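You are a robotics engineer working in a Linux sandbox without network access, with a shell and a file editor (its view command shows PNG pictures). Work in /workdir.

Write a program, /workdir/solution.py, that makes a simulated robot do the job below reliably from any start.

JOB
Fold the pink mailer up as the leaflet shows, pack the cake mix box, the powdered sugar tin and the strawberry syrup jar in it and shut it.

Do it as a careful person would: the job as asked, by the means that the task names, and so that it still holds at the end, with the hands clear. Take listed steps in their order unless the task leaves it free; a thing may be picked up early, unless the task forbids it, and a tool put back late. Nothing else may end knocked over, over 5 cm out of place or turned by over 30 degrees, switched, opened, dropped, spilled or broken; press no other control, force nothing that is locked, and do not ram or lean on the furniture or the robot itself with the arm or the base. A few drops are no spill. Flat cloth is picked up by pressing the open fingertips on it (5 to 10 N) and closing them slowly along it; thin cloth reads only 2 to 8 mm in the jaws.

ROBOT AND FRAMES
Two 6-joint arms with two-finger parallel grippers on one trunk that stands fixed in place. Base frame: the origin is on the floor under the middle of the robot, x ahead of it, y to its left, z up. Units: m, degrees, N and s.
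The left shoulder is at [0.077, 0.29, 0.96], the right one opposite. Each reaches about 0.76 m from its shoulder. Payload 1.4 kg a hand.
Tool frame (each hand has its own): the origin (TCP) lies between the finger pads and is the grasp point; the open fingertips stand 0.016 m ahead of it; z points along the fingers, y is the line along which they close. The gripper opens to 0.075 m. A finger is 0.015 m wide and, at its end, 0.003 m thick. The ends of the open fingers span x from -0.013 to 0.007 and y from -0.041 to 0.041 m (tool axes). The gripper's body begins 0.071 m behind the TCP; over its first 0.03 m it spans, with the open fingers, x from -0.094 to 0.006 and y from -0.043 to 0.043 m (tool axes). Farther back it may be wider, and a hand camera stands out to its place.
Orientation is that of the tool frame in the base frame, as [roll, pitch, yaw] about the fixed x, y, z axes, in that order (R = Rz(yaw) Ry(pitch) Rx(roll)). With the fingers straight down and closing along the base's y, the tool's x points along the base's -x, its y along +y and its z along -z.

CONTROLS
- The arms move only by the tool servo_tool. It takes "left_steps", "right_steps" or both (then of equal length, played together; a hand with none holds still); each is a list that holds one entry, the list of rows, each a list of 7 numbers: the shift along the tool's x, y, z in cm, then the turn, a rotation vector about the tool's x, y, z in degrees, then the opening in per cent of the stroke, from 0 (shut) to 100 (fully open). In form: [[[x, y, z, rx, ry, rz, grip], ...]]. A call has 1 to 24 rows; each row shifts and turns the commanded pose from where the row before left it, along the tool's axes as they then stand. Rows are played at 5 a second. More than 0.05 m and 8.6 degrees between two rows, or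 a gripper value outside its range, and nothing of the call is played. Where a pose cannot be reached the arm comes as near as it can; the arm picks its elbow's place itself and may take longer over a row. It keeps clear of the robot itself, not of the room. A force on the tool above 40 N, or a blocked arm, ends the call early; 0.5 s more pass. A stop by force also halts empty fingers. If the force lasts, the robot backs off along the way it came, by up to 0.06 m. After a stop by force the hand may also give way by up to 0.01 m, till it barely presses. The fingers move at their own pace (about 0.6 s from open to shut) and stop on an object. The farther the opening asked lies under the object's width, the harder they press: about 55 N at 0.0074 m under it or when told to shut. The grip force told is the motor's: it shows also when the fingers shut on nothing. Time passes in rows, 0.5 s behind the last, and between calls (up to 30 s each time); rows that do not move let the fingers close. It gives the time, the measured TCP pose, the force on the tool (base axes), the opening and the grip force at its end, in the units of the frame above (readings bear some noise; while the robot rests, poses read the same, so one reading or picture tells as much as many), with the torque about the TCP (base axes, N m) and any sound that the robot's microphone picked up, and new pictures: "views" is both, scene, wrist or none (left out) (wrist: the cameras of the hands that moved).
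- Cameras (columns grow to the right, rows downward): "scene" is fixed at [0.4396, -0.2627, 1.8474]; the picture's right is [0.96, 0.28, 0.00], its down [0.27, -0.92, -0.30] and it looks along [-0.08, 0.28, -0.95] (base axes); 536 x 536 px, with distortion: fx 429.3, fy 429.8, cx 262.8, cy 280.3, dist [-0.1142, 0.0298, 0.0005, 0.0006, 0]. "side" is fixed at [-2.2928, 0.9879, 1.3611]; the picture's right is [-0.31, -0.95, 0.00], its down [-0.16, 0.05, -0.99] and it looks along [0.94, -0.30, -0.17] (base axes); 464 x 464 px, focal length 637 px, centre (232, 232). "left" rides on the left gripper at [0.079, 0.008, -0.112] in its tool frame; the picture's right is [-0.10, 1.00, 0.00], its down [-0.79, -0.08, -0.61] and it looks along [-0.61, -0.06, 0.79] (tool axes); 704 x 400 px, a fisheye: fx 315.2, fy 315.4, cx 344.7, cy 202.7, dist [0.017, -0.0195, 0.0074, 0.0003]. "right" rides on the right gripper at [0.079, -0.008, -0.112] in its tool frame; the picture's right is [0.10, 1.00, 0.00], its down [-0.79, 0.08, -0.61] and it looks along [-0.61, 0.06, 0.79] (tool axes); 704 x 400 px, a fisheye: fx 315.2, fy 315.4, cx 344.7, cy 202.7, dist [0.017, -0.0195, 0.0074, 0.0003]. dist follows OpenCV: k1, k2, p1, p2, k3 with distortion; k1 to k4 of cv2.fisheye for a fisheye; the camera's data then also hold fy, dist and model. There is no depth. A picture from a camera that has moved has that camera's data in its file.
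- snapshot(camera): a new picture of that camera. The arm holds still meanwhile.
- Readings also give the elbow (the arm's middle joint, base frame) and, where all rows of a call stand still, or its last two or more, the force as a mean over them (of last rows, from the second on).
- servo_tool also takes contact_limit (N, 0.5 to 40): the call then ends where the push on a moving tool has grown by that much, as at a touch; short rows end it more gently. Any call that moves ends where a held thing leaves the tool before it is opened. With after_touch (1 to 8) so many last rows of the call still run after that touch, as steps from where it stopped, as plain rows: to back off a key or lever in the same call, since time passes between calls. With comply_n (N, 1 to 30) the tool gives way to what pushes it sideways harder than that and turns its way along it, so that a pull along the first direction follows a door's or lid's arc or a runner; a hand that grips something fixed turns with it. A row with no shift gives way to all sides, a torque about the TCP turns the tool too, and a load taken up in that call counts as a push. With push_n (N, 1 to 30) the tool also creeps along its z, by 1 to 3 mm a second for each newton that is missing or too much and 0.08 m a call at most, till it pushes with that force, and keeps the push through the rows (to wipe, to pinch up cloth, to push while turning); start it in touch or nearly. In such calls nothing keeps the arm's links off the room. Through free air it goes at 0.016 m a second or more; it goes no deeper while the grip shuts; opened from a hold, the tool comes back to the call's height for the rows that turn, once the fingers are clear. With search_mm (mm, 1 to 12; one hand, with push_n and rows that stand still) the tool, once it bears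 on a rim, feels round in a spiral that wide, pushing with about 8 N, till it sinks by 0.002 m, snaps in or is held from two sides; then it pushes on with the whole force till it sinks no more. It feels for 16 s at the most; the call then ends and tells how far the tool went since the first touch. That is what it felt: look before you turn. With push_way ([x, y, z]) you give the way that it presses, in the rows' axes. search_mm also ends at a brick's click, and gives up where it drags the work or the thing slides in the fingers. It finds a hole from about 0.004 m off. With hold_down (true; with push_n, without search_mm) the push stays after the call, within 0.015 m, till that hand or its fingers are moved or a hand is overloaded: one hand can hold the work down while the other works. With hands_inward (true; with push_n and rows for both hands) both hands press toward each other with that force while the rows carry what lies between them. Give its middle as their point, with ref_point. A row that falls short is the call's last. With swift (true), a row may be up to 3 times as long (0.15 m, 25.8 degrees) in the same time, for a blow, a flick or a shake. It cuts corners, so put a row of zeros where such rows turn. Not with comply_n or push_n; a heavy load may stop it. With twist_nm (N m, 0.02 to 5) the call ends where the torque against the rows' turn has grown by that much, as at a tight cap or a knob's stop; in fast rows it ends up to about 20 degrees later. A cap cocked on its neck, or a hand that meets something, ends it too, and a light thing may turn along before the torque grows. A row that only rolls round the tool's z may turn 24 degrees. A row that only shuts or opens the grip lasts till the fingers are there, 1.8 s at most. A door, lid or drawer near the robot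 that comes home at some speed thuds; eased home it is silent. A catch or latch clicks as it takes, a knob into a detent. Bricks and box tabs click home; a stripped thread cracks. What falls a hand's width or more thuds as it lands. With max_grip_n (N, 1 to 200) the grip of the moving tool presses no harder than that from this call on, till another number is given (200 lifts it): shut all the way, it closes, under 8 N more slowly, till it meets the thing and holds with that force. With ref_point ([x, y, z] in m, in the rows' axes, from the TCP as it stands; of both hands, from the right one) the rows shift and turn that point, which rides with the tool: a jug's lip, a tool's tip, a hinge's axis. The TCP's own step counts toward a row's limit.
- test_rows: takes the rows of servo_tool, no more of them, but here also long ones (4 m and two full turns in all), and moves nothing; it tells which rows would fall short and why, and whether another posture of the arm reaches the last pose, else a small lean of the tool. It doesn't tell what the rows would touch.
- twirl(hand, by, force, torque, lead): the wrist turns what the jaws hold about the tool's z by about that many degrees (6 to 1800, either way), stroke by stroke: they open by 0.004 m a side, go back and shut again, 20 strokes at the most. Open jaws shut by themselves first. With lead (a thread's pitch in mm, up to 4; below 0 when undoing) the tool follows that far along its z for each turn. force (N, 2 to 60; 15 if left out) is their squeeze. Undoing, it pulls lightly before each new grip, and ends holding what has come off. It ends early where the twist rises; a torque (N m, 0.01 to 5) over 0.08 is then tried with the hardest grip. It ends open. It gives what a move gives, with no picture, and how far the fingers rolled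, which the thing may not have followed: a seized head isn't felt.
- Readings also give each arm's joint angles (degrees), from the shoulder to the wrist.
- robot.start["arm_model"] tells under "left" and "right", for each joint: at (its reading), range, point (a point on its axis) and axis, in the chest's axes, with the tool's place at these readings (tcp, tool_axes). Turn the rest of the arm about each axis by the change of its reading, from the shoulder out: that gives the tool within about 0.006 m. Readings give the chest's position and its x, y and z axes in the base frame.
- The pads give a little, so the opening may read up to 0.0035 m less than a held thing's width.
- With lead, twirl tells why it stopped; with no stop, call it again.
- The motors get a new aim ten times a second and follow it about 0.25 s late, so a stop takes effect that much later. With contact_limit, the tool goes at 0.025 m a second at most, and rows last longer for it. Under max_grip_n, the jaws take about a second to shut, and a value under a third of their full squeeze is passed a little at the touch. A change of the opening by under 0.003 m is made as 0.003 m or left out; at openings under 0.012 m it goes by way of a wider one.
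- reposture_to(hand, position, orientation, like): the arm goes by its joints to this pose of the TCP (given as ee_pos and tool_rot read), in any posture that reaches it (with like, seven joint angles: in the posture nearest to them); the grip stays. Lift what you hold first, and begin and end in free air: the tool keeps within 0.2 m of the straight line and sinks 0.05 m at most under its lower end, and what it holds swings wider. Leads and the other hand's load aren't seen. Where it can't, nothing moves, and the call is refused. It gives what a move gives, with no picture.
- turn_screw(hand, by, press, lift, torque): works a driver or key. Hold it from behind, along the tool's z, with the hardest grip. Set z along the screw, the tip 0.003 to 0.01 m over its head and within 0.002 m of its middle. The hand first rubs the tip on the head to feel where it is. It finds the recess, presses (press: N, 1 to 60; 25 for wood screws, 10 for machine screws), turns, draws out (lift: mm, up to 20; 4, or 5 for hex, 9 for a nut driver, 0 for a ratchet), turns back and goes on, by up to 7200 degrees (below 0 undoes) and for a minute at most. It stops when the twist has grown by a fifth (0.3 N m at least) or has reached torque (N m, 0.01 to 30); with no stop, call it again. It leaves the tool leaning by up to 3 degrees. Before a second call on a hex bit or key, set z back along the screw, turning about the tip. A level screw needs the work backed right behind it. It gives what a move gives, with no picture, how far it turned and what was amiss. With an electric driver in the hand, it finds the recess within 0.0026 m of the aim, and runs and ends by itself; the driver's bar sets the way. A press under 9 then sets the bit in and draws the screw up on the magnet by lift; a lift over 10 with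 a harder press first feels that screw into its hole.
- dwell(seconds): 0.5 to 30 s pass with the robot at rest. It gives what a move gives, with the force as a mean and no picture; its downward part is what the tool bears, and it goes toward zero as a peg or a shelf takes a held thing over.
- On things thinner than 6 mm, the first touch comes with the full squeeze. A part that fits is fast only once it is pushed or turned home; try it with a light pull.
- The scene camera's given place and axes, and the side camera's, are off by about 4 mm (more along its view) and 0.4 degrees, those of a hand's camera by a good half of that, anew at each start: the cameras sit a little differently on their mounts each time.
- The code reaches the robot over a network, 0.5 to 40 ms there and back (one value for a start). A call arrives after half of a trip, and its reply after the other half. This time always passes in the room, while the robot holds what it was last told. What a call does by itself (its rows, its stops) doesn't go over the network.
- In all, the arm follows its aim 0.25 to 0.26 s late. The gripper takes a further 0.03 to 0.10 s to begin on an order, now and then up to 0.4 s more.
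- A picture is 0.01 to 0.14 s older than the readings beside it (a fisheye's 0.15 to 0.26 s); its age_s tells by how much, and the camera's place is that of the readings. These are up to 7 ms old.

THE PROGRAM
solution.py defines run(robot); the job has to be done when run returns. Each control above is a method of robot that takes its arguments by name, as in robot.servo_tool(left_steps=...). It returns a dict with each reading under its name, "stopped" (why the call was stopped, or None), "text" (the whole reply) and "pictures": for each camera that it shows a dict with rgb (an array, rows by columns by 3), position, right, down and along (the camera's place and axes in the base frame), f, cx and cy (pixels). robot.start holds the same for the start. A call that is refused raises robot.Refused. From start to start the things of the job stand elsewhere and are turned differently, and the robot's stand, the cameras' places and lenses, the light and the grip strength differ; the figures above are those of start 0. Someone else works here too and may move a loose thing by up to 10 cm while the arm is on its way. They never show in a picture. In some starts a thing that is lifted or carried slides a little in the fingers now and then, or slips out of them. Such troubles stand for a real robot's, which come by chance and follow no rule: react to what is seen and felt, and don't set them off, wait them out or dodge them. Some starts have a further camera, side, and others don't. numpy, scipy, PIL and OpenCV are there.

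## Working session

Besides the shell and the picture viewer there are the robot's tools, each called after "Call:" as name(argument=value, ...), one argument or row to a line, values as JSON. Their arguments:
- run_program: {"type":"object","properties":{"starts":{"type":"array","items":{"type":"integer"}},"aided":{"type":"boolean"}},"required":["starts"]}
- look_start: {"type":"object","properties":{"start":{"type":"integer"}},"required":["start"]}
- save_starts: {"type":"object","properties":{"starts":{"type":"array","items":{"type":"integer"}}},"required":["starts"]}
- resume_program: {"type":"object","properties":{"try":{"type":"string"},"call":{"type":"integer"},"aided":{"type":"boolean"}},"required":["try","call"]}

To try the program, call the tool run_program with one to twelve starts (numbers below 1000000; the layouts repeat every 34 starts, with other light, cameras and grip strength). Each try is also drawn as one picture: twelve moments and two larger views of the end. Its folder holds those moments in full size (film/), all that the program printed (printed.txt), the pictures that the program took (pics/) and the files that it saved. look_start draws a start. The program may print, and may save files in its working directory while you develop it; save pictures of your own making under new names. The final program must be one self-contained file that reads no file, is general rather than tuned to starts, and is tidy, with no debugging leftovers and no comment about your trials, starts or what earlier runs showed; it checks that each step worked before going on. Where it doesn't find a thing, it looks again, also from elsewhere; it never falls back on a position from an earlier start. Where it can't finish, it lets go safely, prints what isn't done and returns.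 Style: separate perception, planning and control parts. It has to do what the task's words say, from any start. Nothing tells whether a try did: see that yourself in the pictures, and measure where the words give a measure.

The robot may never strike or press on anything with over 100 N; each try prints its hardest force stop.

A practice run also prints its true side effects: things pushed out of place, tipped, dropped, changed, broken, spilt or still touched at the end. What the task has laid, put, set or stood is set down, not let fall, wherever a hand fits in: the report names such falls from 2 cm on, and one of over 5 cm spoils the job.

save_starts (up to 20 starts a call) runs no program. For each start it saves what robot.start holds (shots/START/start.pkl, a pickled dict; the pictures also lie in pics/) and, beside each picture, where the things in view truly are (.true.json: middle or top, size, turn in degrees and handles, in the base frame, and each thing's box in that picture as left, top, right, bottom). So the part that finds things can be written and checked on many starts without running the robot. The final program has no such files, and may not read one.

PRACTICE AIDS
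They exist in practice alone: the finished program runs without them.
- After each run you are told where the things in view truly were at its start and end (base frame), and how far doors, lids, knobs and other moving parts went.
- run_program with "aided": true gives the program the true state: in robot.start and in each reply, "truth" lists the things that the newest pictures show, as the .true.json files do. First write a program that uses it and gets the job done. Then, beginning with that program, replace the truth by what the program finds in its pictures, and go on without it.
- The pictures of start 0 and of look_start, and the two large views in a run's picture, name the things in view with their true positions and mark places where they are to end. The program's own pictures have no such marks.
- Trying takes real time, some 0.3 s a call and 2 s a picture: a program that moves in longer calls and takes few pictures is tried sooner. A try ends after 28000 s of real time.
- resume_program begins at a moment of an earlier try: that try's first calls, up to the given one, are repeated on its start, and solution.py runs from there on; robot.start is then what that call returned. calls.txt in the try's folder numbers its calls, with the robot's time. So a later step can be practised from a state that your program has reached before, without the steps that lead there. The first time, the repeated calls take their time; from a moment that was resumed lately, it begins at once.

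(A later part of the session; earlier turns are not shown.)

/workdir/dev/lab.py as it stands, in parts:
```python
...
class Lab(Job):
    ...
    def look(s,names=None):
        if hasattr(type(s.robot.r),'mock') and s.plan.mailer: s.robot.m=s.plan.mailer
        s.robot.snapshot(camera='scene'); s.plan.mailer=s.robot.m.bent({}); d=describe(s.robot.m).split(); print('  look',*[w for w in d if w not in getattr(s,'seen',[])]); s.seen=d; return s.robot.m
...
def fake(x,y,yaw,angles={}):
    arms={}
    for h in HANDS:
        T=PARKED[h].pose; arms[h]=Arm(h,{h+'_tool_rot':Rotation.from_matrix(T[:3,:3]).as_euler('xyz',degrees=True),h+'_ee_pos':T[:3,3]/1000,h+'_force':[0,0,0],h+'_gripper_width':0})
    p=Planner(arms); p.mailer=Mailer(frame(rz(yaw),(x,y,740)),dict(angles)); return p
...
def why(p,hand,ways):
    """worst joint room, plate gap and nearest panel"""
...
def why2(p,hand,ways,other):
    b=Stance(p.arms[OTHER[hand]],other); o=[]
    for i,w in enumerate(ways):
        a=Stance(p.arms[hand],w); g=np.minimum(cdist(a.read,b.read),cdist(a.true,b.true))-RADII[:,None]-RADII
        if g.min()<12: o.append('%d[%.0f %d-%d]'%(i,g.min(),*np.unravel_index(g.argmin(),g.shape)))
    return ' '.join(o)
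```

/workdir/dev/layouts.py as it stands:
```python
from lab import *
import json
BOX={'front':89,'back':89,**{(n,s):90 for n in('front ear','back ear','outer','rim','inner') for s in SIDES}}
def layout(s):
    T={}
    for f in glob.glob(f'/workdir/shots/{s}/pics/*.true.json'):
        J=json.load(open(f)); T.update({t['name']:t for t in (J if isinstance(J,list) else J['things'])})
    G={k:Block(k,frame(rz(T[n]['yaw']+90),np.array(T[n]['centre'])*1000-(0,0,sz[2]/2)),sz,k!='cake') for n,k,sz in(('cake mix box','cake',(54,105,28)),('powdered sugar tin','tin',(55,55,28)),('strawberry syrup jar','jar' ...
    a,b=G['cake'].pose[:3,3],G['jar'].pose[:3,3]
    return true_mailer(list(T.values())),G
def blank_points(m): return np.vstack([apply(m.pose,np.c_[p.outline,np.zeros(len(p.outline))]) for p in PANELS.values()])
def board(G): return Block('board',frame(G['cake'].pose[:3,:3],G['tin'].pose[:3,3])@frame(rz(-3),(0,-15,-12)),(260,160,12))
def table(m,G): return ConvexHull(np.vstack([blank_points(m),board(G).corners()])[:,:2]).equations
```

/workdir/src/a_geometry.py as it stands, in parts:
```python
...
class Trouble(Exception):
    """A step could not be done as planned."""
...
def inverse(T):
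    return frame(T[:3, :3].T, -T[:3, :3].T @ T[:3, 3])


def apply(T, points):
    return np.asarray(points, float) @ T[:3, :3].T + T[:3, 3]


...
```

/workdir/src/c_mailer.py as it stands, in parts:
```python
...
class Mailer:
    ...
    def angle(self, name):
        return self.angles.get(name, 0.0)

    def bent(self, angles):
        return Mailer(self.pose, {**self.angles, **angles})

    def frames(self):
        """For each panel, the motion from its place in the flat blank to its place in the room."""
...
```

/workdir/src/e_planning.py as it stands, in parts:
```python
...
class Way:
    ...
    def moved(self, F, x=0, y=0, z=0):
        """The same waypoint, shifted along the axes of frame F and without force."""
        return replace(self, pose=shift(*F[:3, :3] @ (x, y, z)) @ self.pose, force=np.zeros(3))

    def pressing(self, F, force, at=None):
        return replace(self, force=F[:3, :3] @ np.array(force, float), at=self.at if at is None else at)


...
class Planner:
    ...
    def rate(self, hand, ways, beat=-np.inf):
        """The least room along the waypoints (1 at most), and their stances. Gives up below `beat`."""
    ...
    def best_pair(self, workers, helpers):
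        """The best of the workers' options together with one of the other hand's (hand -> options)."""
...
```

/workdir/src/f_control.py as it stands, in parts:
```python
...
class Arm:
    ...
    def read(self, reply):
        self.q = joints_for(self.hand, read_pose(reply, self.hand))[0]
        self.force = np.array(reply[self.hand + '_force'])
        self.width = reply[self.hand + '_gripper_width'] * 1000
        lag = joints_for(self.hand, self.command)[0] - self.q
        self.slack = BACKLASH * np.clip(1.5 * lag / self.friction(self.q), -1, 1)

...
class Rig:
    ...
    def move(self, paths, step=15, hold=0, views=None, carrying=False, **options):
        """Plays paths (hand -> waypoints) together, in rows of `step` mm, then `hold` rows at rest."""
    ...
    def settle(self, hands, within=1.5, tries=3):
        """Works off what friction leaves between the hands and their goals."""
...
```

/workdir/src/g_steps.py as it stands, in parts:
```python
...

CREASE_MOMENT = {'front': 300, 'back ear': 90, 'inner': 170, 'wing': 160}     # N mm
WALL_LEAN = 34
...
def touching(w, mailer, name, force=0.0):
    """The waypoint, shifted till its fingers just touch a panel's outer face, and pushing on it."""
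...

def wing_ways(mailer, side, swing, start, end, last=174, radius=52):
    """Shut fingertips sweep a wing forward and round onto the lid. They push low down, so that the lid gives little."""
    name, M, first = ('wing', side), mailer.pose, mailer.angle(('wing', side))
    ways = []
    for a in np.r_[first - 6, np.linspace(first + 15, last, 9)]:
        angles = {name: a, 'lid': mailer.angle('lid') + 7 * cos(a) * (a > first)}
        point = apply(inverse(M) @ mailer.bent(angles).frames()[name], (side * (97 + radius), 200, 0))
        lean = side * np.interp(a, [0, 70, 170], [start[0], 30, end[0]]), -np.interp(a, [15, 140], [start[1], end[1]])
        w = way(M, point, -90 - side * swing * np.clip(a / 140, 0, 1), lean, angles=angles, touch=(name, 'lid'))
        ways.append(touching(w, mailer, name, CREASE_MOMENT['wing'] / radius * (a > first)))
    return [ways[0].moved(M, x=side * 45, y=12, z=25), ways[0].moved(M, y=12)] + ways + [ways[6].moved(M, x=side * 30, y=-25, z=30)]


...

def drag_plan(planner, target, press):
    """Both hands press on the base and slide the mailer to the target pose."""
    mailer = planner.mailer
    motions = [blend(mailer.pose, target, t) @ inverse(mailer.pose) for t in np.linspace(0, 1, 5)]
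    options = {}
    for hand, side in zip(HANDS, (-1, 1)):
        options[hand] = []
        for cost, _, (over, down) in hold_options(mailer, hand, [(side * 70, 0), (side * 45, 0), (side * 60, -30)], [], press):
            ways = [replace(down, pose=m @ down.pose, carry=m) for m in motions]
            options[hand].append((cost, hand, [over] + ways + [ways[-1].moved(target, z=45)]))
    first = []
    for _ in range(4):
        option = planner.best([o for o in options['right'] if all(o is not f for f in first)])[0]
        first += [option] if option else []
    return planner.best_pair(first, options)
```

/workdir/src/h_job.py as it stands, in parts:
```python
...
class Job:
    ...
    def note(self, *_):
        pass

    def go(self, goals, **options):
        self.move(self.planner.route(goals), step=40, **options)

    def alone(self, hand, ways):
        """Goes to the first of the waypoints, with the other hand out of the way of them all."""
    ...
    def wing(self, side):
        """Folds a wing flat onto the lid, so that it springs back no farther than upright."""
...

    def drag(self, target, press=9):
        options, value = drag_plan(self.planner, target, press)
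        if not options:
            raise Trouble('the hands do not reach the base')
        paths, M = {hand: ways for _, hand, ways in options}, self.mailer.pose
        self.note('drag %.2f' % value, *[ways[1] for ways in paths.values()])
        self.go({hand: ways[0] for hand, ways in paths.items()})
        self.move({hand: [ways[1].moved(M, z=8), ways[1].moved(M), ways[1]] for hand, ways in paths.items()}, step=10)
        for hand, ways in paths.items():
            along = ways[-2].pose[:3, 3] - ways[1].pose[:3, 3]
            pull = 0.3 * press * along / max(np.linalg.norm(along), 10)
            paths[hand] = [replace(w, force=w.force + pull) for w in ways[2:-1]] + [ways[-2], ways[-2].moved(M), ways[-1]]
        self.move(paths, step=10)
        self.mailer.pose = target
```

```bash
cd /workdir; tools/log
```

```text
resume 550.2 /st_549.1.pkl
  look M(402,105,-88.2) fr=89 l.ou=90 l.frea=90 ba=89 r.frea=90 r.ou=90 l.ri=89 l.baea=90 r.ri=90 r.baea=90 l.in=90 r.in=89
wing 1 0.94 [148  83 135] cam-90 lean[25  0] || [-30 -67  52] cam-0 lean[-15  -1]
561.7 sweep  R(147,17,128) e(3,-23,-5) F(2,2,1) w0.0 L(-31,-66,51) e(-1,1,-1) F(-2,1,8) w2.8 | fr=90 r.wi=31
563.3 sweep  R(111,2,130) e(-6,-16,-4) F(0,0,0) w0.0 L(-29,-67,51) e(1,0,-1) F(-2,2,12) w2.8 | r.wi=69
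564.8 sweep  R(70,14,136) e(-10,-8,-2) F(1,0,0) w0.0 L(-29,-67,51) e(1,0,-1) F(-1,0,12) w2.8 | li=-6 r.wi=102
566.2 sweep  R(46,59,153) e(-6,11,16) F(1,-1,0) w0.0 L(-29,-68,51) e(1,-1,-1) F(-1,1,9) w2.8 | M(402,105,-88.3) r.wi=50
567.7 sweep  R(50,71,138) e(4,5,2) F(2,-3,0) w0.0 L(-29,-69,51) e(1,-1,-1) F(-2,0,12) w2.8 | li=-4
569.5 off  R(107,-2,171) e(-2,1,3) F(-1,1,1) w0.0 L(-29,-69,51) e(1,-1,-1) F(-3,1,14) w2.8 | M(402,105,-88.2)
  look
wing -1 0.79 [-147   91  134] cam-87 lean[-35 -10] || [ 75 -67  52] cam0 lean[15  0]
587.3 sweep  L(-144,36,133) e(1,-5,0) F(-2,3,0) w0.0 R(70,-67,55) e(-5,0,3) F(1,0,8) w2.8 | M(400,107,-86.0) fr=91 l.wi=26
588.7 sweep  L(-112,15,136) e(5,-4,1) F(-2,1,0) w0.0 R(70,-67,55) e(-5,0,3) F(1,2,7) w2.8 | M(400,107,-86.2) fr=90 l.in=91 l.wi=76
590.0 sweep  L(-76,25,143) e(4,1,4) F(-1,1,0) w0.0 R(69,-67,55) e(-6,0,3) F(0,1,4) w2.8 | M(402,105,-87.7) l.wi=118 li=-2
591.4 sweep  L(-50,55,146) e(2,5,8) F(-2,-2,1) w0.0 R(69,-66,55) e(-6,1,3) F(-2,1,8) w2.8 | M(403,105,-87.9) l.wi=156 li=-4
592.9 sweep  L(-49,72,142) e(-3,5,6) F(-1,-3,0) w0.0 R(70,-67,55) e(-5,0,3) F(-1,1,6) w2.8 | M(403,105,-88.1) l.wi=172 li=-6
594.7 off  L(-110,-2,171) e(0,0,2) F(1,0,-1) w0.0 R(70,-67,55) e(-5,0,3) F(-1,1,7) w2.8 | M(403,105,-87.9) l.wi=91
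  look
```

```bash
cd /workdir
python3 - <<'E'
s=open('src/g_steps.py').read()
s=s.replace("'wing': 160}","'wing': 100, 'lid': 270, 'flap': 230}").replace("last=174, radius=52","last=174, radius=47")
s=s.replace("def drag_plan",'''# The lid and its flap as they are shut: down onto the front wall, the flap bent over that wall, up again
# till the flap's edge clears it, and down with the flap inside.
LID_DOWN = [(0, 0), (12, 0), (25, 2), (40, 4), (55, 5), (70, 6), (86, 8)]
FLAP_IN = [(88, 25), (87, 45), (83, 62), (72, 78), (58, 92), (51, 105), (51, 116), (58, 116), (66, 114)]


def flap_ways(mailer, along, lean, tilt, radius=44):
    """Shut fingers hook the flap's edge and keep their place on it from there on."""
    M, first, ways = mailer.pose, mailer.angle('lid'), []
    ahead, under = np.array([0, sin(tilt), -cos(tilt)]), np.array([0, -cos(tilt), -sin(tilt)])
    for lid, flap in [(first, 0)] + [state for state in LID_DOWN if state[0] > first + 5] + FLAP_IN:
        angles = {'lid': lid, 'flap': flap}
        F = mailer.bent(angles).frames()['flap']
        edge, point = apply(inverse(M) @ F, [(along, 336, 0), (along, 269.5 + radius, 0)])
        hooked = lid + flap < tilt
        w = way(M, edge + (66.5 - radius) * ahead - 6 * under if hooked else point, -90, (lean, -tilt), angles=angles, touch=('flap', 'lid'))
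        w = w if hooked else touching(w, mailer, 'flap')
        if flap < 20:
            force = CREASE_MOMENT['lid'] / 185 * (lid > first)
            ways.append(w.pressing(F, (0, -np.interp(lid, [12, 55], [3, 0]), force)))
        else:
            ways.append(w.pressing(F, (0, -np.interp(flap, [45, 62, 92, 110], [0, 2, 2, 0]), CREASE_MOMENT['flap'] / radius)))
    return [ways[0].moved(M, y=14, z=40), ways[0].moved(M, y=14)] + ways + [ways[-1].moved(M, y=-45, z=30)]


def on_lid(mailer, along, radius, camera, lean, lid, flap, press):
    angles = {'lid': lid, 'flap': flap}
    F = mailer.bent(angles).frames()['lid']
    w = way(mailer.pose, apply(inverse(mailer.pose) @ F, (along, 139.4 + radius, 0)), camera, lean, angles=angles, touch=('lid',))
    return touching(w, mailer, 'lid', press)


def lid_plan(planner, radius=60):
    """One hand leads the flap in; the other keeps the lid, and with it the box, in place."""
    mailer, workers, helpers = planner.mailer, [], {}
    for hand, side in zip(HANDS, (-1, 1)):
        workers += [(0.004 * lean + 0.01 * abs(tilt - 40) + 0.002 * along, hand, flap_ways(mailer, side * along, side * lean, tilt))
                    for along, lean, tilt in product((20, 45), (0, 15), (40, 46))]
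        helpers[hand] = []
        for along, camera, lean in product((35, 60), (0, 35, -35), [(15, 0), (30, 0), (15, -15), (30, -15)]):
            ways = [on_lid(mailer, side * along, radius, -90 + camera, (side * lean[0], lean[1]), *state, 7 if state[1] < 50 else 4)
                    for state in FLAP_IN + [(78, 98), (90, 90)]]
            helpers[hand].append((0.004 * np.hypot(*lean) + 0.002 * along, hand, [ways[0].moved(mailer.pose, z=45)] + ways))
    return planner.best_pair(workers, helpers)


def drag_plan''')
open('src/g_steps.py','w').write(s)
s=open('src/h_job.py').read()
s=s.replace("    def drag(self",'''    def lid(self):
        options, value = lid_plan(self.planner)
        if not options:
            raise Trouble('the hands do not reach the lid')
        (_, hand, ways), (_, other, holding) = options
        M, count = self.mailer.pose, len(FLAP_IN)
        down, tuck = ways[2:-count - 1], ways[-count - 1:-1]
        self.note('lid %.2f' % value, ways[2], ways[-2], holding[1])
        self.alone(hand, ways)
        self.move({hand: [ways[1]]}, hold=1)
        for part in (down[:3], down[3:5], down[5:]):
            self.move({hand: part}, step=12, views='scene')
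            self.note('down', M, hand)
        self.mailer.angles.update(down[-1].angles)
        self.go({other: holding[0]})
        self.move({other: [holding[1].moved(M, z=8), holding[1]]}, step=8)
        for k in range(count):
            self.move({hand: [tuck[k]], other: [holding[1 + k]]}, step=8, views='scene')
            self.note('tuck', M, hand, other)
        self.move({hand: ways[-1:]}, views='scene')
        self.note('away', M, hand, other)
        for w in holding[-2:] + [holding[-1].pressing(M, (0, 0, -18))]:
            self.move({other: [w]}, step=6, hold=2, views='scene')
            self.note('shut', M, other)
        self.move({other: [holding[-1].moved(M), holding[-1].moved(M, z=60)]}, views='scene')
        self.note('off', M, other)

    def drag(self''')
open('src/h_job.py','w').write(s)
E
cat > solution.py <<'E'
import sys; sys.path.insert(0,'/workdir/dev')
from layouts import *
@guarded
def run(robot):
    j=Lab(robot,'055'); j.planner.blocks=[]
    j.wing(1); j.look()
    j.lid(); j.look()
E
python3 tools/dry.py 598; cat runs/055*/calls.txt | tail -2
```

```text
resume 598.0 /st_598.1.pkl
  look M(403,105,-87.9) fr=90 l.ou=90 l.frea=90 ba=89 r.frea=90 r.ou=90 l.ri=89 l.baea=90 r.ri=90 r.baea=90 l.in=91 r.in=89 l.wi=91 li=-6 r.wi=50
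wing 1 0.94 [139  51 138] cam-93 lean[ 28 -11] || [-30 -67  52] cam180 lean[-15   0]
  look r.wi=92
Traceback (most recent call last):
  File "/workdir/dev/lab.py", line 97, in run
    try: f(robot)
         ~^^^^^^^
  File "/workdir/solution.py", line 7, in run
    j.lid(); j.look()
    ~~~~~^^
  File "/workdir/src/h_job.py", line 290, in lid
    raise Trouble('the hands do not reach the lid')
lab.Trouble: the hands do not reach the lid

t 616.8000000000001
373 598.1 s servo_tool
374 598.1 s snapshot
```

```bash
cd /workdir; cat > /tmp/u.py <<'E'
import sys; sys.path.insert(0,'/workdir/dev')
from layouts import *
p=fake(403,105,-88,{**BOX,('wing',1):91,('wing',-1):91})
for h,side in zip(HANDS,(-1,1)):
  for along,lean,tilt in ((20,0,40),(20,15,40),(20,15,48)):
    w=flap_ways(p.mailer,side*along,side*lean,tilt); print(h,along,lean,tilt,'%.2f'%p.rate(h,w)[0],why(p,h,w)[:250])
  for camera,lean in ((0,(15,0)),(0,(30,-15)),(35*side,(30,-15))):
    w=[on_lid(p.mailer, side * 50, 60, -90 + camera, (side * lean[0], lean[1]), *state, 5) for state in FLAP_IN + [(78, 98), (90, 90)]]
    print(' hold',h,camera,lean,'%.2f'%p.rate(h,w)[0],why(p,h,w)[:200])
E
python3 /tmp/u.py
```

```text
left 20 0 40 -2.20 8[plate-0.6 ] 9[plate-2.2 ] 10[plate-1.9 ] 11[plate-1.5 ] 12[plate-0.8 10fr:[-9,-3,16]] 17[plate0.8 6fr:[3,0,16]]
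left 20 15 40 -2.50 8[plate-0.8 ] 9[plate-2.5 ] 10[plate-2.0 ] 11[plate-1.5 ] 12[plate-0.9 10fr:[-9,3,16]] 17[plate0.8 5fr:[3,3,16]]
left 20 15 48 -3.54 8[plate-2.4 ] 9[plate-3.5 ] 10[plate-2.3 ] 11[plate-1.8 ] 12[plate-1.2 10fr:[-9,3,16]] 13[plate-0.2 ] 14[plate0.9 ] 16[plate0.9 ] 17[plate0.6 7fr:[3,3,16]] 18[plate-0.4 ]
 hold left 0 (15, 0) 1.00 
 hold left 0 (30, -15) 1.00 
 hold left -35 (30, -15) 1.00 
right 20 0 40 -5.65 0[j3=78/r-40 ] 1[j2=-76/r-21 ] 2[j2=-76/r-14 ] 3[j3=70/r5 ] 8[plate-0.7 ] 9[plate-2.5 ] 10[plate-1.8 ] 11[plate-1.4 ] 12[plate-0.7 10fr:[-9,0,16]] 17[plate0.9 6fr:[3,0,16]]
right 20 15 40 -2.49 0[j2=-76/r-11 ] 8[plate-1.0 ] 9[plate-2.5 ] 10[plate-1.8 ] 11[plate-1.3 ] 12[plate-0.7 10fr:[-9,-3,16]] 17[plate1.0 5fr:[3,-3,16]]
right 20 15 48 -2.93 7[plate1.0 ] 8[plate-2.6 ] 9[plate-2.9 ] 10[plate-2.1 ] 11[plate-1.5 ] 12[plate-0.9 10fr:[-9,-3,16]] 13[plate0.0 ] 17[plate0.8 7fr:[3,-3,16]] 18[plate-0.4 ]
 hold right 0 (15, 0) 1.00 
 hold right 0 (30, -15) 1.00 
 hold right 35 (30, -15) 1.00 
```

```bash
cd /workdir; python3 - <<'E'
s=open('src/g_steps.py').read()
s=s.replace("""        w = way(M, edge + (66.5 - radius) * ahead - 6 * under if hooked else point, -90, (lean, -tilt), angles=angles, touch=('flap', 'lid'))
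""","""        back = np.interp(lid + flap, [tilt, 95, 135, 150, 175], [tilt, 12, 14, 24, 38])
        w = way(M, edge + (66.5 - radius) * ahead - 6 * under if hooked else point, -90, (lean, -back), angles=angles,
                touch=('flap', 'lid'), room=12 if flap < 70 else 5)
""")
s=s.replace("[ways[-1].moved(M, y=-45, z=30)]","[ways[-1].moved(M, y=-22, z=45)]")
open('src/g_steps.py','w').write(s)
E
python3 /tmp/u.py; python3 tools/dry.py 598
```

```text
left 20 0 40 0.78 10[ 12fr:[-23,-7,0]] 11[ 9fr:[-23,0,0]] 12[ 10fr:[-9,0,16]] 17[plate0.9 6fr:[3,0,16]]
left 20 15 40 0.69 10[ 12fr:[-31,10,-9]] 11[ 8fr:[-23,7,0]] 12[ 10fr:[-9,3,16]] 17[plate0.8 5fr:[3,3,16]]
left 20 15 48 0.69 10[ 12fr:[-31,10,-9]] 11[ 8fr:[-23,7,0]] 12[ 10fr:[-9,3,16]] 17[plate0.8 5fr:[3,3,16]]
 hold left 0 (15, 0) 1.00 
 hold left 0 (30, -15) 1.00 
 hold left -35 (30, -15) 1.00 
right 20 0 40 -5.65 0[j3=78/r-40 ] 1[j2=-76/r-21 ] 2[j2=-76/r-14 ] 3[j3=70/r5 ] 10[ 12fr:[-23,0,0]] 11[ 9fr:[-23,7,0]] 12[ 10fr:[-9,-3,16]] 17[ 6fr:[3,0,16]]
right 20 15 40 -1.64 0[j2=-76/r-11 ] 10[ 12fr:[-31,-10,-9]] 11[ 8fr:[-23,-7,0]] 12[ 10fr:[-9,-3,16]] 17[ 5fr:[3,-3,16]]
right 20 15 48 0.69 10[ 12fr:[-31,-10,-9]] 11[ 8fr:[-23,-7,0]] 12[ 10fr:[-9,-3,16]] 17[ 5fr:[3,-3,16]]
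 hold right 0 (15, 0) 1.00 
 hold right 0 (30, -15) 1.00 
 hold right 35 (30, -15) 1.00 
resume 598.0 /st_598.1.pkl
  look M(403,105,-87.9) fr=90 l.ou=90 l.frea=90 ba=89 r.frea=90 r.ou=90 l.ri=89 l.baea=90 r.ri=90 r.baea=90 l.in=91 r.in=89 l.wi=91 li=-6 r.wi=50
wing 1 0.94 [139  51 138] cam-93 lean[ 28 -11] || [-30 -67  52] cam180 lean[-15   0]
  look r.wi=92
lid 0.77 [-20 113 256] cam-90 lean[  0 -40] || [-20 -59  86] cam-90 lean[  0 -38] || [35  8 81] cam-90 lean[30  0]
  look li=86 fl=8
t 653.5
```

Call:
resume_program(
  try="055_start16",
  call=374,
  aided=true,
)

```text
start 16: the program ran to its end; ended at 662 s after 37 calls; force stops 0; side effects: kit box flap is still touched; picture: runs/056_start16/film.png
truly, at the start (base frame, m): pink mailer middle [0.349, 0.125, 0.741], turned -63.0 degrees; cake mix box middle [0.541, -0.138, 0.766], turned 56.0 degrees; pink mailer inside top [0.353, 0.127, 0.743], turned -63.0 degrees; powdered sugar tin middle [0.604, -0.204, 0.766], turned 41.0 degrees; strawberry syrup jar middle [0.688, -0.231, 0.773], turned 53.0 degrees; pink mailer front wall middle [0.258, 0.078, 0.741], turned to 0.0 degrees (shut 90.0, open 0.0); pink mailer left outer wall middle [0.283, 0.254, 0.741], turned to 0.0 degrees (shut 90.0, open 0.0); pink mailer left front ear middle [0.197, 0.199, 0.741], turned to -0.0 degrees (shut 90.0, open 0.0); pink mailer back wall middle [0.441, 0.172, 0.741], turned to -0.0 degrees (shut 90.0, open 0.0); pink mailer right front ear middle [0.321, -0.042, 0.741], turned to -0.0 degrees (shut 90.0, open 0.0); pink mailer right outer wall middle [0.416, -0.004, 0.741], turned to 0.0 degrees (shut 90.0, open 0.0); pink mailer left wall top middle [0.265, 0.289, 0.741], turned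 to 0.0 degrees (shut 90.0, open 0.0); pink mailer left back ear middle [0.378, 0.292, 0.741], turned to 0.0 degrees (shut 90.0, open 0.0); pink mailer right wall top middle [0.434, -0.039, 0.741], turned to 0.0 degrees (shut 90.0, open 0.0); pink mailer right back ear middle [0.502, 0.052, 0.741], turned to 0.0 degrees (shut 90.0, open 0.0); pink mailer left inner wall middle [0.247, 0.324, 0.741], turned to 0.0 degrees (shut 90.0, open 0.0)
truly, at the end (base frame, m): pink mailer middle [0.434, 0.091, 0.741], turned -96.0 degrees; cake mix box middle [0.439, 0.117, 0.757], turned -5.0 degrees; pink mailer inside top [0.438, 0.09, 0.743], turned -96.0 degrees; powdered sugar tin middle [0.437, 0.046, 0.757], turned 91.0 degrees; strawberry syrup jar middle [0.388, 0.05, 0.764], turned 73.0 degrees; pink mailer tuck flap middle [0.344, 0.1, 0.861], turned to 7.5 degrees (shut 90.0, open 0.0); pink mailer lid middle [0.437, 0.09, 0.835], turned to 70.8 degrees (shut 90.0, open 0.0); pink mailer right wall top middle [0.423, -0.014, 0.815], turned to 90.1 degrees (shut 90.0, open 0.0); pink mailer right lid wing middle [0.418, -0.006, 0.809], turned to 88.9 degrees (shut 90.0, open 0.0); pink mailer front wall middle [0.368, 0.098, 0.778], turned to 90.5 degrees (shut 90.0, open 0.0); pink mailer right inner wall middle [0.423, -0.01, 0.778], turned to 89.4 degrees (shut 90.0, open 0.0); pink mailer right outer wall middle [0.423, -0.017, 0.778], turned to 89.6 degrees (shut 90.0, open 0.0); pink mailer back wall middle [0.499, 0.084, 0.778], turned to 91.0 degrees (shut 90.0, open 0.0); pink mailer left lid wing middle [0.439, 0.187, 0.809], turned to 90.8 degrees (shut 90.0, open 0.0); pink mailer left wall top middle [0.445, 0.195, 0.815], turned to 88.7 degrees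 (shut 90.0, open 0.0); pink mailer left inner wall middle [0.445, 0.192, 0.779], turned to 90.7 degrees (shut 90.0, open 0.0)
truly, parts that move: pink mailer front wall turns from 90 (shut) to 0 (open) degrees: 0 at the start, 0 to 91 on the way, 90.5 at the end; pink mailer left outer wall turns from 90 (shut) to 0 (open) degrees: 0 at the start, 0 to 89.6 on the way, 89.6 at the end; pink mailer left front ear turns from 90 (shut) to 0 (open) degrees: -0 at the start, -0 to -0 on the way, -0 at the end; pink mailer back wall turns from 90 (shut) to 0 (open) degrees: -0 at the start, -0 to 91.1 on the way, 91 at the end; pink mailer right front ear turns from 90 (shut) to 0 (open) degrees: -0 at the start, -0 to -0 on the way, -0 at the end; pink mailer right outer wall turns from 90 (shut) to 0 (open) degrees: 0 at the start, 0 to 89.6 on the way, 89.6 at the end; pink mailer left wall top turns from 90 (shut) to 0 (open) degrees: 0 at the start, 0 to 89.1 on the way, 88.7 at the end; pink mailer left back ear turns from 90 (shut) to 0 (open) degrees: 0 at the start, 0 to 0 on the way, 0 at the end
```

```bash
cd /workdir; tools/log
```

```text
resume 598.1 /st_598.1.pkl
  look M(403,105,-87.9) fr=90 l.ou=90 l.frea=90 ba=89 r.frea=90 r.ou=90 l.ri=89 l.baea=90 r.ri=90 r.baea=90 l.in=91 r.in=89 l.wi=91 r.wi=50
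wing 1 0.94 [137  45 136] cam-93 lean[ 28 -11] || [-30 -67  52] cam180 lean[-15   0]
611.0 sweep  R(104,19,134) e(-8,-5,-2) F(0,2,1) w0.0 L(-31,-65,51) e(-1,2,-1) F(-2,0,11) w2.8 | M(403,105,-88.2) ba=90 r.wi=83
612.5 sweep  R(83,25,138) e(-5,-1,-1) F(1,1,0) w0.0 L(-31,-65,51) e(-1,2,-1) F(-1,0,12) w2.8 | li=-2 r.wi=106
613.9 sweep  R(67,38,140) e(-2,0,1) F(1,-1,2) w0.0 L(-31,-65,51) e(-1,2,-1) F(-1,2,12) w2.8 | ba=89 li=-3 r.wi=131
615.0 sweep  R(57,60,137) e(3,2,-1) F(2,-2,0) w0.0 L(-31,-65,51) e(-1,2,-1) F(1,1,12) w2.8 | li=-5 r.wi=158
616.4 sweep  R(55,68,132) e(4,0,-4) F(2,-4,0) w0.0 L(-31,-65,51) e(-1,2,-1) F(0,1,12) w2.8 | M(403,105,-88.3) ba=87 r.wi=169
618.0 off  R(96,13,171) e(-2,0,1) F(-1,1,0) w0.0 L(-31,-66,50) e(-1,1,-2) F(0,2,12) w2.8 | M(403,105,-88.2) ba=89 r.wi=91
  look r.wi=89
lid 0.78 [-20  96 257] cam-90 lean[  0 -40] || [-20 -59  85] cam-90 lean[  0 -38] || [60  8 80] cam-90 lean[15  0]
632.0 down  L(-22,3,236) e(-2,-2,-4) F(1,1,2) w0.0 | M(403,105,-88.1) ba=91 li=19 fl=4
634.3 down  L(-21,-71,181) e(-1,1,2) F(0,0,2) w0.0 | M(398,104,-88.6) li=41 fl=2
636.7 down  L(-20,-100,90) e(0,6,5) F(0,1,3) w0.0 | M(396,104,-88.5) li=80
643.4 tuck  L(-21,-104,69) e(-1,-1,2) F(1,-2,6) w0.0 R(57,-2,72) e(-3,-10,-8) F(0,1,10) w0.0 | M(402,104,-88.6) li=88 fl=12
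644.3 tuck  L(-22,-102,62) e(-2,-3,4) F(0,-5,7) w0.0 R(58,-2,73) e(-2,-10,-8) F(1,-1,6) w0.0 | fl=25
645.7 tuck  L(-14,-58,74) e(6,33,15) F(0,0,1) w0.0 R(62,-3,74) e(2,-12,-12) F(0,-1,-1) w0.0 | M(434,91,-95.9) fl=12
646.8 tuck  L(-14,-50,98) e(6,32,17) F(-1,-1,-1) w0.0 R(64,-1,85) e(4,-13,-12) F(1,-2,1) w0.0 | li=81 fl=10
648.2 tuck  L(-10,-37,125) e(10,31,15) F(0,-1,-1) w0.0 R(65,3,100) e(5,-18,-12) F(2,-3,-1) w0.0 | li=72
649.1 tuck  L(-13,-26,134) e(7,30,14) F(1,-1,-1) w0.0 R(65,5,106) e(5,-20,-11) F(2,-3,1) w0.0 | li=68
650.4 tuck  L(-13,-19,134) e(7,29,17) F(1,2,-1) w0.0 R(65,5,106) e(5,-20,-11) F(1,-4,0) w0.0 | 
651.5 tuck  L(-14,-26,121) e(6,26,19) F(2,1,-1) w0.0 R(64,2,97) e(4,-18,-15) F(-1,3,1) w0.0 | li=74
652.7 tuck  L(-11,-29,108) e(9,30,23) F(-1,0,2) w0.0 R(64,0,89) e(4,-15,-15) F(-1,4,1) w0.0 | li=79
654.0 away  L(-24,-74,134) e(-4,7,4) F(-1,1,-1) w0.0 R(64,0,89) e(4,-15,-15) F(-2,3,0) w0.0 | 
655.6 shut  R(64,-1,77) e(4,-11,-15) F(-1,2,1) w0.0 | li=86
657.1 shut  R(64,-1,73) e(4,-9,-5) F(1,2,7) w0.0 | li=88 fl=9
659.1 shut  R(64,-3,70) e(4,-10,-7) F(1,0,16) w0.0 | fl=7
661.7 off  R(57,7,134) e(-3,-1,-3) F(2,0,-2) w0.0 | li=71 fl=8
  look
```

```bash
cd /workdir; ls runs/056*/pics | tr '\n' ' '; ls runs/056*/film; cat runs/056*/calls.txt | tail -28 | tr '\n' ';'; cat tools/mont.py tools/crop.py
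```

```text
422_scene.json 422_scene.png 423_scene.json 423_scene.png 428_scene.json 428_scene.png 429_scene.json 429_scene.png 430_scene.json 430_scene.png 431_scene.json 431_scene.png 432_scene.json 432_scene.png 433_scene.json 433_scene.png 437_scene.json 437_scene.png 440_scene.json 440_scene.png 441_scene.json 441_scene.png 442_scene.json 442_scene.png 445_scene.json 445_scene.png 446_scene.json 446_scene.png 447_scene.json 447_scene.png 448_scene.json 448_scene.png 449_scene.json 449_scene.png 450_scene.json 450_scene.png 451_scene.json 451_scene.png 452_scene.json 452_scene.png 453_scene.json 453_scene.png 454_scene.json 454_scene.png 455_scene.json 455_scene.png 456_scene.json 456_scene.png 457_scene.json 457_scene.png 458_scene.json 458_scene.png 459_scene.json 459_scene.png 00_550s.png
01_598s.png
02_613s.png
03_616s.png
04_632s.png
05_637s.png
06_646s.png
07_648s.png
08_652s.png
09_656s.png
10_659s.png
11_662s.png
384 616.4 s servo_tool;385 618.0 s servo_tool;386 619.3 s servo_tool;387 621.1 s servo_tool;388 622.2 s servo_tool;389 622.3 s snapshot;390 628.3 s servo_tool;391 629.6 s servo_tool;392 632.0 s servo_tool;393 634.3 s servo_tool;394 636.7 s servo_tool;395 640.3 s servo_tool;396 642.2 s servo_tool;397 643.4 s servo_tool;398 644.3 s servo_tool;399 645.7 s servo_tool;400 646.8 s servo_tool;401 648.2 s servo_tool;402 649.1 s servo_tool;403 650.4 s servo_tool;404 651.5 s servo_tool;405 652.7 s servo_tool;406 654.0 s servo_tool;407 655.6 s servo_tool;408 657.1 s servo_tool;409 659.1 s servo_tool;410 661.7 s servo_tool;411 661.7 s snapshot;import sys
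from PIL import Image, ImageDraw
def mont(files,out,cols,scale=1.0,labels=None):
    ims=[Image.open(f).convert('RGB') for f in files]
    w=int(max(i.width for i in ims)*scale);h=int(max(i.height for i in ims)*scale)
    rows=(len(ims)+cols-1)//cols
    M=Image.new('RGB',(w*cols,h*rows))
    for k,i in enumerate(ims):
        i=i.resize((int(i.width*scale),int(i.height*scale)),Image.LANCZOS)
        d=ImageDraw.Draw(i); d.text((3,3),labels[k] if labels else files[k][-28:],fill=(255,255,0))
        M.paste(i,((k%cols)*w,(k//cols)*h))
    M.save(out)
if __name__=='__main__':
    mont(sys.argv[4:],sys.argv[1],int(sys.argv[2]),float(sys.argv[3]))
import sys
from PIL import Image, ImageDraw
out,cols,sc=sys.argv[1],int(sys.argv[2]),float(sys.argv[3]); box=tuple(map(int,sys.argv[4].split(','))); fs=sys.argv[5:]
w,h=int((box[2]-box[0])*sc),int((box[3]-box[1])*sc)
M=Image.new('RGB',(w*cols,h*((len(fs)+cols-1)//cols)))
for k,f in enumerate(fs):
    i=Image.open(f).convert('RGB').crop(box).resize((w,h),Image.BICUBIC); ImageDraw.Draw(i).text((3,3),f.split('/')[-1][:-4],fill=(255,255,0)); M.paste(i,(k%cols*w,k//cols*h))
M.save(out)
```

View /workdir/runs/056_start16/film.png

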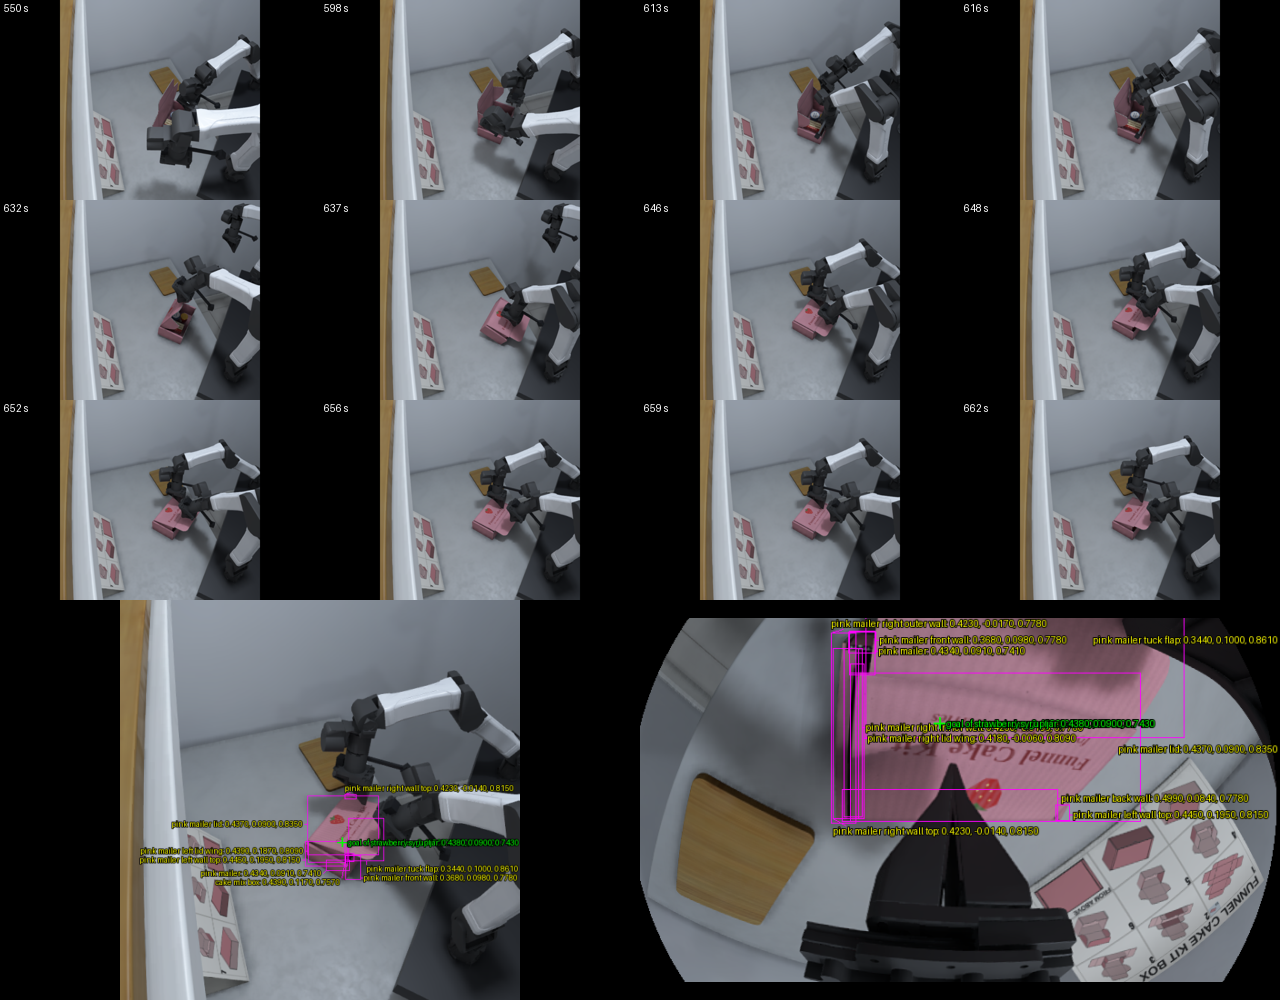

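```bash
cd /workdir; python3 - <<'E'
s=open('src/g_steps.py').read()
a=s.index('# The lid and its flap as'); b=s.index('def drag_plan')
s=s[:a]+'''# The lid and its flap as they are shut: down onto the front wall, the flap bent over that wall, up again
# till the flap's edge clears it, and down with the flap inside.
LID_DOWN = [(0, 0), (12, 0), (25, 2), (40, 4), (55, 5), (70, 6), (86, 8)]
FLAP_IN = [(88, 28), (87, 48), (83, 66), (72, 81), (58, 94), (51, 105), (51, 116), (58, 116), (66, 114)]


def flap_ways(mailer, along, lean, tilt, radius=52):
    """Shut fingers hook the flap's edge and keep their place on it from there on."""
    M, first, ways = mailer.pose, mailer.angle('lid'), []
    ahead, under = np.array([0, sin(tilt), -cos(tilt)]), np.array([0, -cos(tilt), -sin(tilt)])
    for lid, flap in [(first, 0)] + [state for state in LID_DOWN if state[0] > first + 5] + FLAP_IN:
        angles = {'lid': lid, 'flap': flap, 'back': 91 if lid > first else mailer.angle('back')}
        F = mailer.bent(angles).frames()['flap']
        edge, point = apply(inverse(M) @ F, [(along, 336, 0), (along, 269.5 + radius, 0)])
        hooked = lid + flap < tilt
        back = np.interp(lid + flap, [tilt, 95, 135, 150, 175], [tilt, 12, 14, 24, 38])
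        w = way(M, edge + 20 * ahead - 6 * under if hooked else point, -90, (lean, -back), angles=angles,
                touch=('flap', 'lid'), room=12 if flap < 40 else 4)
        w = w if hooked else touching(w, mailer, 'flap')
        if flap < 20:
            ways.append(w.pressing(F, (0, -np.interp(lid, [12, 55], [3, 0]), CREASE_MOMENT['lid'] / 185 * (lid > first))))
        else:
            lift = np.interp(flap, [48, 66, 81, 94, 116], [-1.5, -0.5, 1, 2, 0.8]) * (lid < 65 or flap < 100)
            ways.append(w.pressing(F, (0, -lift, CREASE_MOMENT['flap'] / (radius - 6))))
    home = [touching(way(M, apply(inverse(M) @ mailer.bent(angles).frames()['lid'], (along, 250, 0)), -90, (lean, -10),
                         angles=angles, touch=('lid', 'flap'), room=4), mailer, 'lid')
            for angles in ({'lid': 56, 'flap': 105}, {'lid': 73, 'flap': 100}, {'lid': 90, 'flap': 90})]
    return [ways[0].moved(M, y=14, z=40), ways[0].moved(M, y=14)] + ways + [ways[-1].moved(M, y=-22, z=25), home[0].moved(M, y=-35, z=12)] + home


def lid_plan(planner):
    """One hand leads the flap in; the other presses on the lid's hinge and keeps the box in place."""
    mailer, workers, helpers = planner.mailer, [], {}
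    for hand, side in zip(HANDS, (-1, 1)):
        workers += [(0.004 * lean + 0.01 * abs(tilt - 40) + 0.002 * along, hand, flap_ways(mailer, side * along, side * lean, tilt))
                    for along, lean, tilt in product((20, 45), (0, 15), (40, 46))]
        helpers[hand] = []
        for along, camera, lean in product((30, 55), (0, 35, -35), [(10, 0), (25, 0), (10, -12), (25, -12)]):
            ways = [way(mailer.pose, (side * along, 57, 77.5 + 9 * cos(lid)), -90 + camera, (side * lean[0], lean[1]),
                        angles={'lid': lid, 'flap': flap}, touch=('lid', 'back')) for lid, flap in FLAP_IN]
            helpers[hand].append((0.004 * np.hypot(*lean) + 0.003 * along, hand, [ways[0].moved(mailer.pose, z=45)] + ways))
    return planner.best_pair(workers, helpers)


'''+s[b:]
s=s.replace("'flap': 230}","'flap': 250}")
open('src/g_steps.py','w').write(s)
s=open('src/h_job.py').read()
a=s.index('    def lid(self'); b=s.index('    def drag(self')
s=s[:a]+'''    def lid(self, press=16):
        options, value = lid_plan(self.planner)
        if not options:
            raise Trouble('the hands do not reach the lid')
        (_, hand, ways), (_, other, holding) = options
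        M, count = self.mailer.pose, len(FLAP_IN)
        down, tuck, home = ways[2:-count - 5], ways[-count - 5:-5], ways[-5:]
        self.note('lid %.2f' % value, ways[2], ways[-2], holding[1])
        self.alone(hand, ways)
        self.move({hand: [ways[1]]}, hold=1)
        self.move({hand: down}, step=12, views='scene')
        self.note('down', M, hand)
        self.mailer.angles.update(down[-1].angles)
        self.go({other: holding[0]})
        self.move({other: [holding[1].moved(M, z=8)]}, hold=1)
        self.rig.settle([other], 2)
        self.move({other: [holding[1], holding[1].pressing(M, (0, 0, -press))]}, step=8)
        for w, hold in zip(tuck, holding[1:]):
            self.move({hand: [w], other: [replace(hold, force=np.r_[-0.5 * w.force[:2], -press])]}, step=8, hold=1, views='scene')
            self.note('tuck', M, hand, other)
        self.move({hand: home[:1], other: [hold.pressing(M, (0, 0, -press - 5))]}, views='scene')
        self.note('away', M, hand, other)
        for w in home[1:-1] + [home[-1].pressing(M, (0, 0, -n)) for n in (4, 12)]:
            self.move({hand: [w]}, step=8, hold=2, views='scene')
            self.note('shut', M, hand, other)
        self.move({other: [holding[1], holding[0]]}, views='scene')
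        self.note('off', M, hand)
        self.move({hand: [home[-1], home[-1].moved(M, z=70)]}, views='scene')
        self.note('off', M, hand)

'''+s[b:]
open('src/h_job.py','w').write(s)
E
cat > solution.py <<'E'
import sys; sys.path.insert(0,'/workdir/dev')
from layouts import *
@guarded
def run(robot):
    j=Lab(robot,'056'); j.planner.blocks=[]
    j.lid(); j.look()
E
python3 tools/dry.py 622.2
```

```text
resume 622.2 /st_622.2.pkl
  look M(403,105,-88.2) fr=90 l.ou=90 l.frea=90 ba=89 r.frea=90 r.ou=90 l.ri=89 l.baea=90 r.ri=90 r.baea=90 l.in=91 r.in=89 l.wi=91 r.wi=89
Traceback (most recent call last):
  File "/workdir/dev/lab.py", line 97, in run
    try: f(robot)
         ~^^^^^^^
  File "/workdir/solution.py", line 6, in run
    j.lid(); j.look()
    ~~~~~^^
  File "/workdir/src/h_job.py", line 290, in lid
    raise Trouble('the hands do not reach the lid')
lab.Trouble: the hands do not reach the lid

t 622.2
```

```bash
cd /workdir; cat > /tmp/u.py <<'E'
import sys; sys.path.insert(0,'/workdir/dev')
from layouts import *
p=fake(403,105,-88,{**BOX,('wing',1):91,('wing',-1):91}); mailer=p.mailer
w=flap_ways(p.mailer,-20,0,40); print('%.2f'%p.rate('left',w)[0],why(p,'left',w))
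for along,camera,lean in ((30,0,(10,0)),(55,0,(25,0)),(55,35,(25,-12))):
    h=[way(mailer.pose, (along, 57, 77.5 + 9 * cos(lid)), -90 + camera, lean,angles={'lid': lid, 'flap': flap}, touch=('lid', 'back')) for lid, flap in FLAP_IN]
    print(' hold','%.2f'%p.rate('right',h)[0],why(p,'right',h)[:200],'|',why2(p,'left',w,h[0]))
E
python3 /tmp/u.py
```

```text
-0.59 11[plate-0.2 9fr:[-31,0,-9]] 12[plate1.0 9fr:[-16,-5,8]] 16[ 11fr:[3,-3,16]] 17[plate0.5 -2fr:[3,-3,16]] 18[plate0.6 ]
 hold -3.62 0[j3=82/r-24 ] 1[j3=82/r-24 ] 2[j3=82/r-25 ] 3[j3=82/r-25 ] 4[j3=82/r-25 ] 5[j3=83/r-25 ] 6[j3=83/r-25 ] 7[j3=82/r-25 ] 8[j3=82/r-25 ] | 1[12 6-14] 2[9 9-14] 9[9 15-10] 10[7 15-10] 19[4 15-14] 20[-16 15-14] 21[-15 15-14] 22[-4 15-14]
 hold 1.00  | 
 hold 1.00  | 
```

```bash
cd /workdir; sed -i 's/\[tilt, 95, 135, 150, 175\], \[tilt, 12, 14, 24, 38\]/[tilt, 95, 135, 152, 175], [tilt, 12, 12, 18, 37]/; s/(58, 116), (66, 114)\]/(57, 116), (63, 115)]/' src/g_steps.py; python3 /tmp/u.py | head -1; python3 tools/dry.py 622.2
```

```text
-0.20 10[ 11fr:[-39,0,-18]] 11[ 5fr:[-31,0,-9]] 12[ 8fr:[-16,0,8]] 17[plate0.7 -1fr:[3,0,16]]
resume 622.2 /st_622.2.pkl
  look M(403,105,-88.2) fr=90 l.ou=90 l.frea=90 ba=89 r.frea=90 r.ou=90 l.ri=89 l.baea=90 r.ri=90 r.baea=90 l.in=91 r.in=89 l.wi=91 r.wi=89
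Traceback (most recent call last):
  File "/workdir/dev/lab.py", line 97, in run
    try: f(robot)
         ~^^^^^^^
  File "/workdir/solution.py", line 6, in run
    j.lid(); j.look()
    ~~~~~^^
  File "/workdir/src/h_job.py", line 290, in lid
    raise Trouble('the hands do not reach the lid')
lab.Trouble: the hands do not reach the lid

t 622.2
```

```bash
cd /workdir; python3 - <<'E'
s=open('src/g_steps.py').read()
s=s.replace("def flap_ways(mailer, along, lean, tilt, radius=52):","def flap_ways(mailer, along, lean, tilt, swing, radius=46):")
s=s.replace("[tilt, 95, 135, 152, 175], [tilt, 12, 12, 18, 37])","[tilt, 95, 150, 178], [tilt, 10, 10, 25])\n        camera = -90 + swing * np.interp(lid + flap, [tilt, 95], [0, 1])")
s=s.replace("if hooked else point, -90, (lean, -back)","if hooked else point, camera, (lean, -back)")
s=s.replace("(along, 250, 0)), -90, (lean, -10)","(along, 250, 0)), camera, (lean, -10)")
s=s.replace("(radius - 6)","(radius - 3)").replace("(57, 116), (63, 115)]","(58, 117), (65, 115)]")
s=s.replace("""flap_ways(mailer, side * along, side * lean, tilt))
                    for along, lean, tilt in product((20, 45), (0, 15), (40, 46))]""","""flap_ways(mailer, side * along, side * lean, tilt, swing))
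                    for along, lean, tilt, swing in product((20, 45), (0, 15), (40, 46), (85, -85))]""")
open('src/g_steps.py','w').write(s)
E
cat > /tmp/u.py <<'E'
import sys; sys.path.insert(0,'/workdir/dev')
from layouts import *
p=fake(403,105,-88,{**BOX,('wing',1):91,('wing',-1):91}); mailer=p.mailer
for h,s in zip(HANDS,(-1,1)):
  for sw in (85,-85):
    w=flap_ways(p.mailer,20*s,15*(s>0),46,sw); print(h,sw,'%.2f'%p.rate(h,w)[0],why(p,h,w))
E
python3 /tmp/u.py; python3 tools/dry.py 622.2
```

```text
left 85 -0.42 8[j5=-119/r-1 ] 9[j5=-121/r-3 ] 10[j5=-120/r-2 ] 11[j5=-119/r-1 ] 12[j5=-118/r-0 9fr:[-9,-3,16]] 13[j5=-117/r1 ] 14[j5=-116/r2 ] 15[j5=-116/r2 ] 16[j5=-117/r1 ] 17[j5=-118/r0 6fr:[3,3,16]] 18[j5=-121/r-3 ] 19[j5=-115/r3 ] 20[j5=-112/r6 ] 21[j5=-113/r5 ] 22[j5=-113/r5 ]
left -85 1.00 12[ 9fr:[-9,3,16]] 17[ 6fr:[3,-3,16]]
right 85 1.00 12[ 9fr:[-9,-3,16]] 17[ 6fr:[3,3,16]]
right -85 -2.77 8[j5=136/r-18 ] 9[j5=137/r-19 ] 10[j5=136/r-18 ] 11[j5=135/r-17 10fr:[-39,13,-18]] 12[j5=135/r-17 9r.wi:[-72,29,-48]] 13[j5=134/r-16 8r.wi:[-72,29,-48]] 14[j5=133/r-15 9r.wi:[-72,29,-48]] 15[j5=133/r-15 7r.wi:[-72,29,-48]] 16[j5=134/r-16 7r.wi:[-72,29,-48]] 17[j5=135/r-17 3fr:[-9,-3,16]] 18[j5=137/r-19 ] 19[j5=132/r-14 ] 20[j5=128/r-10 ] 21[j5=130/r-12 ] 22[j5=130/r-12 ]
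resume 622.2 /st_622.2.pkl
  look M(403,105,-88.2) fr=90 l.ou=90 l.frea=90 ba=89 r.frea=90 r.ou=90 l.ri=89 l.baea=90 r.ri=90 r.baea=90 l.in=91 r.in=89 l.wi=91 r.wi=89
lid 0.66 [ 45  95 259] cam-96 lean[ 15 -40] || [ 45 -36 113] cam-4 lean[ 15 -10] || [-30  57  78] cam-90 lean[-25   0]
  look ba=91 li=86 fl=8
t 671.0999999999999
```

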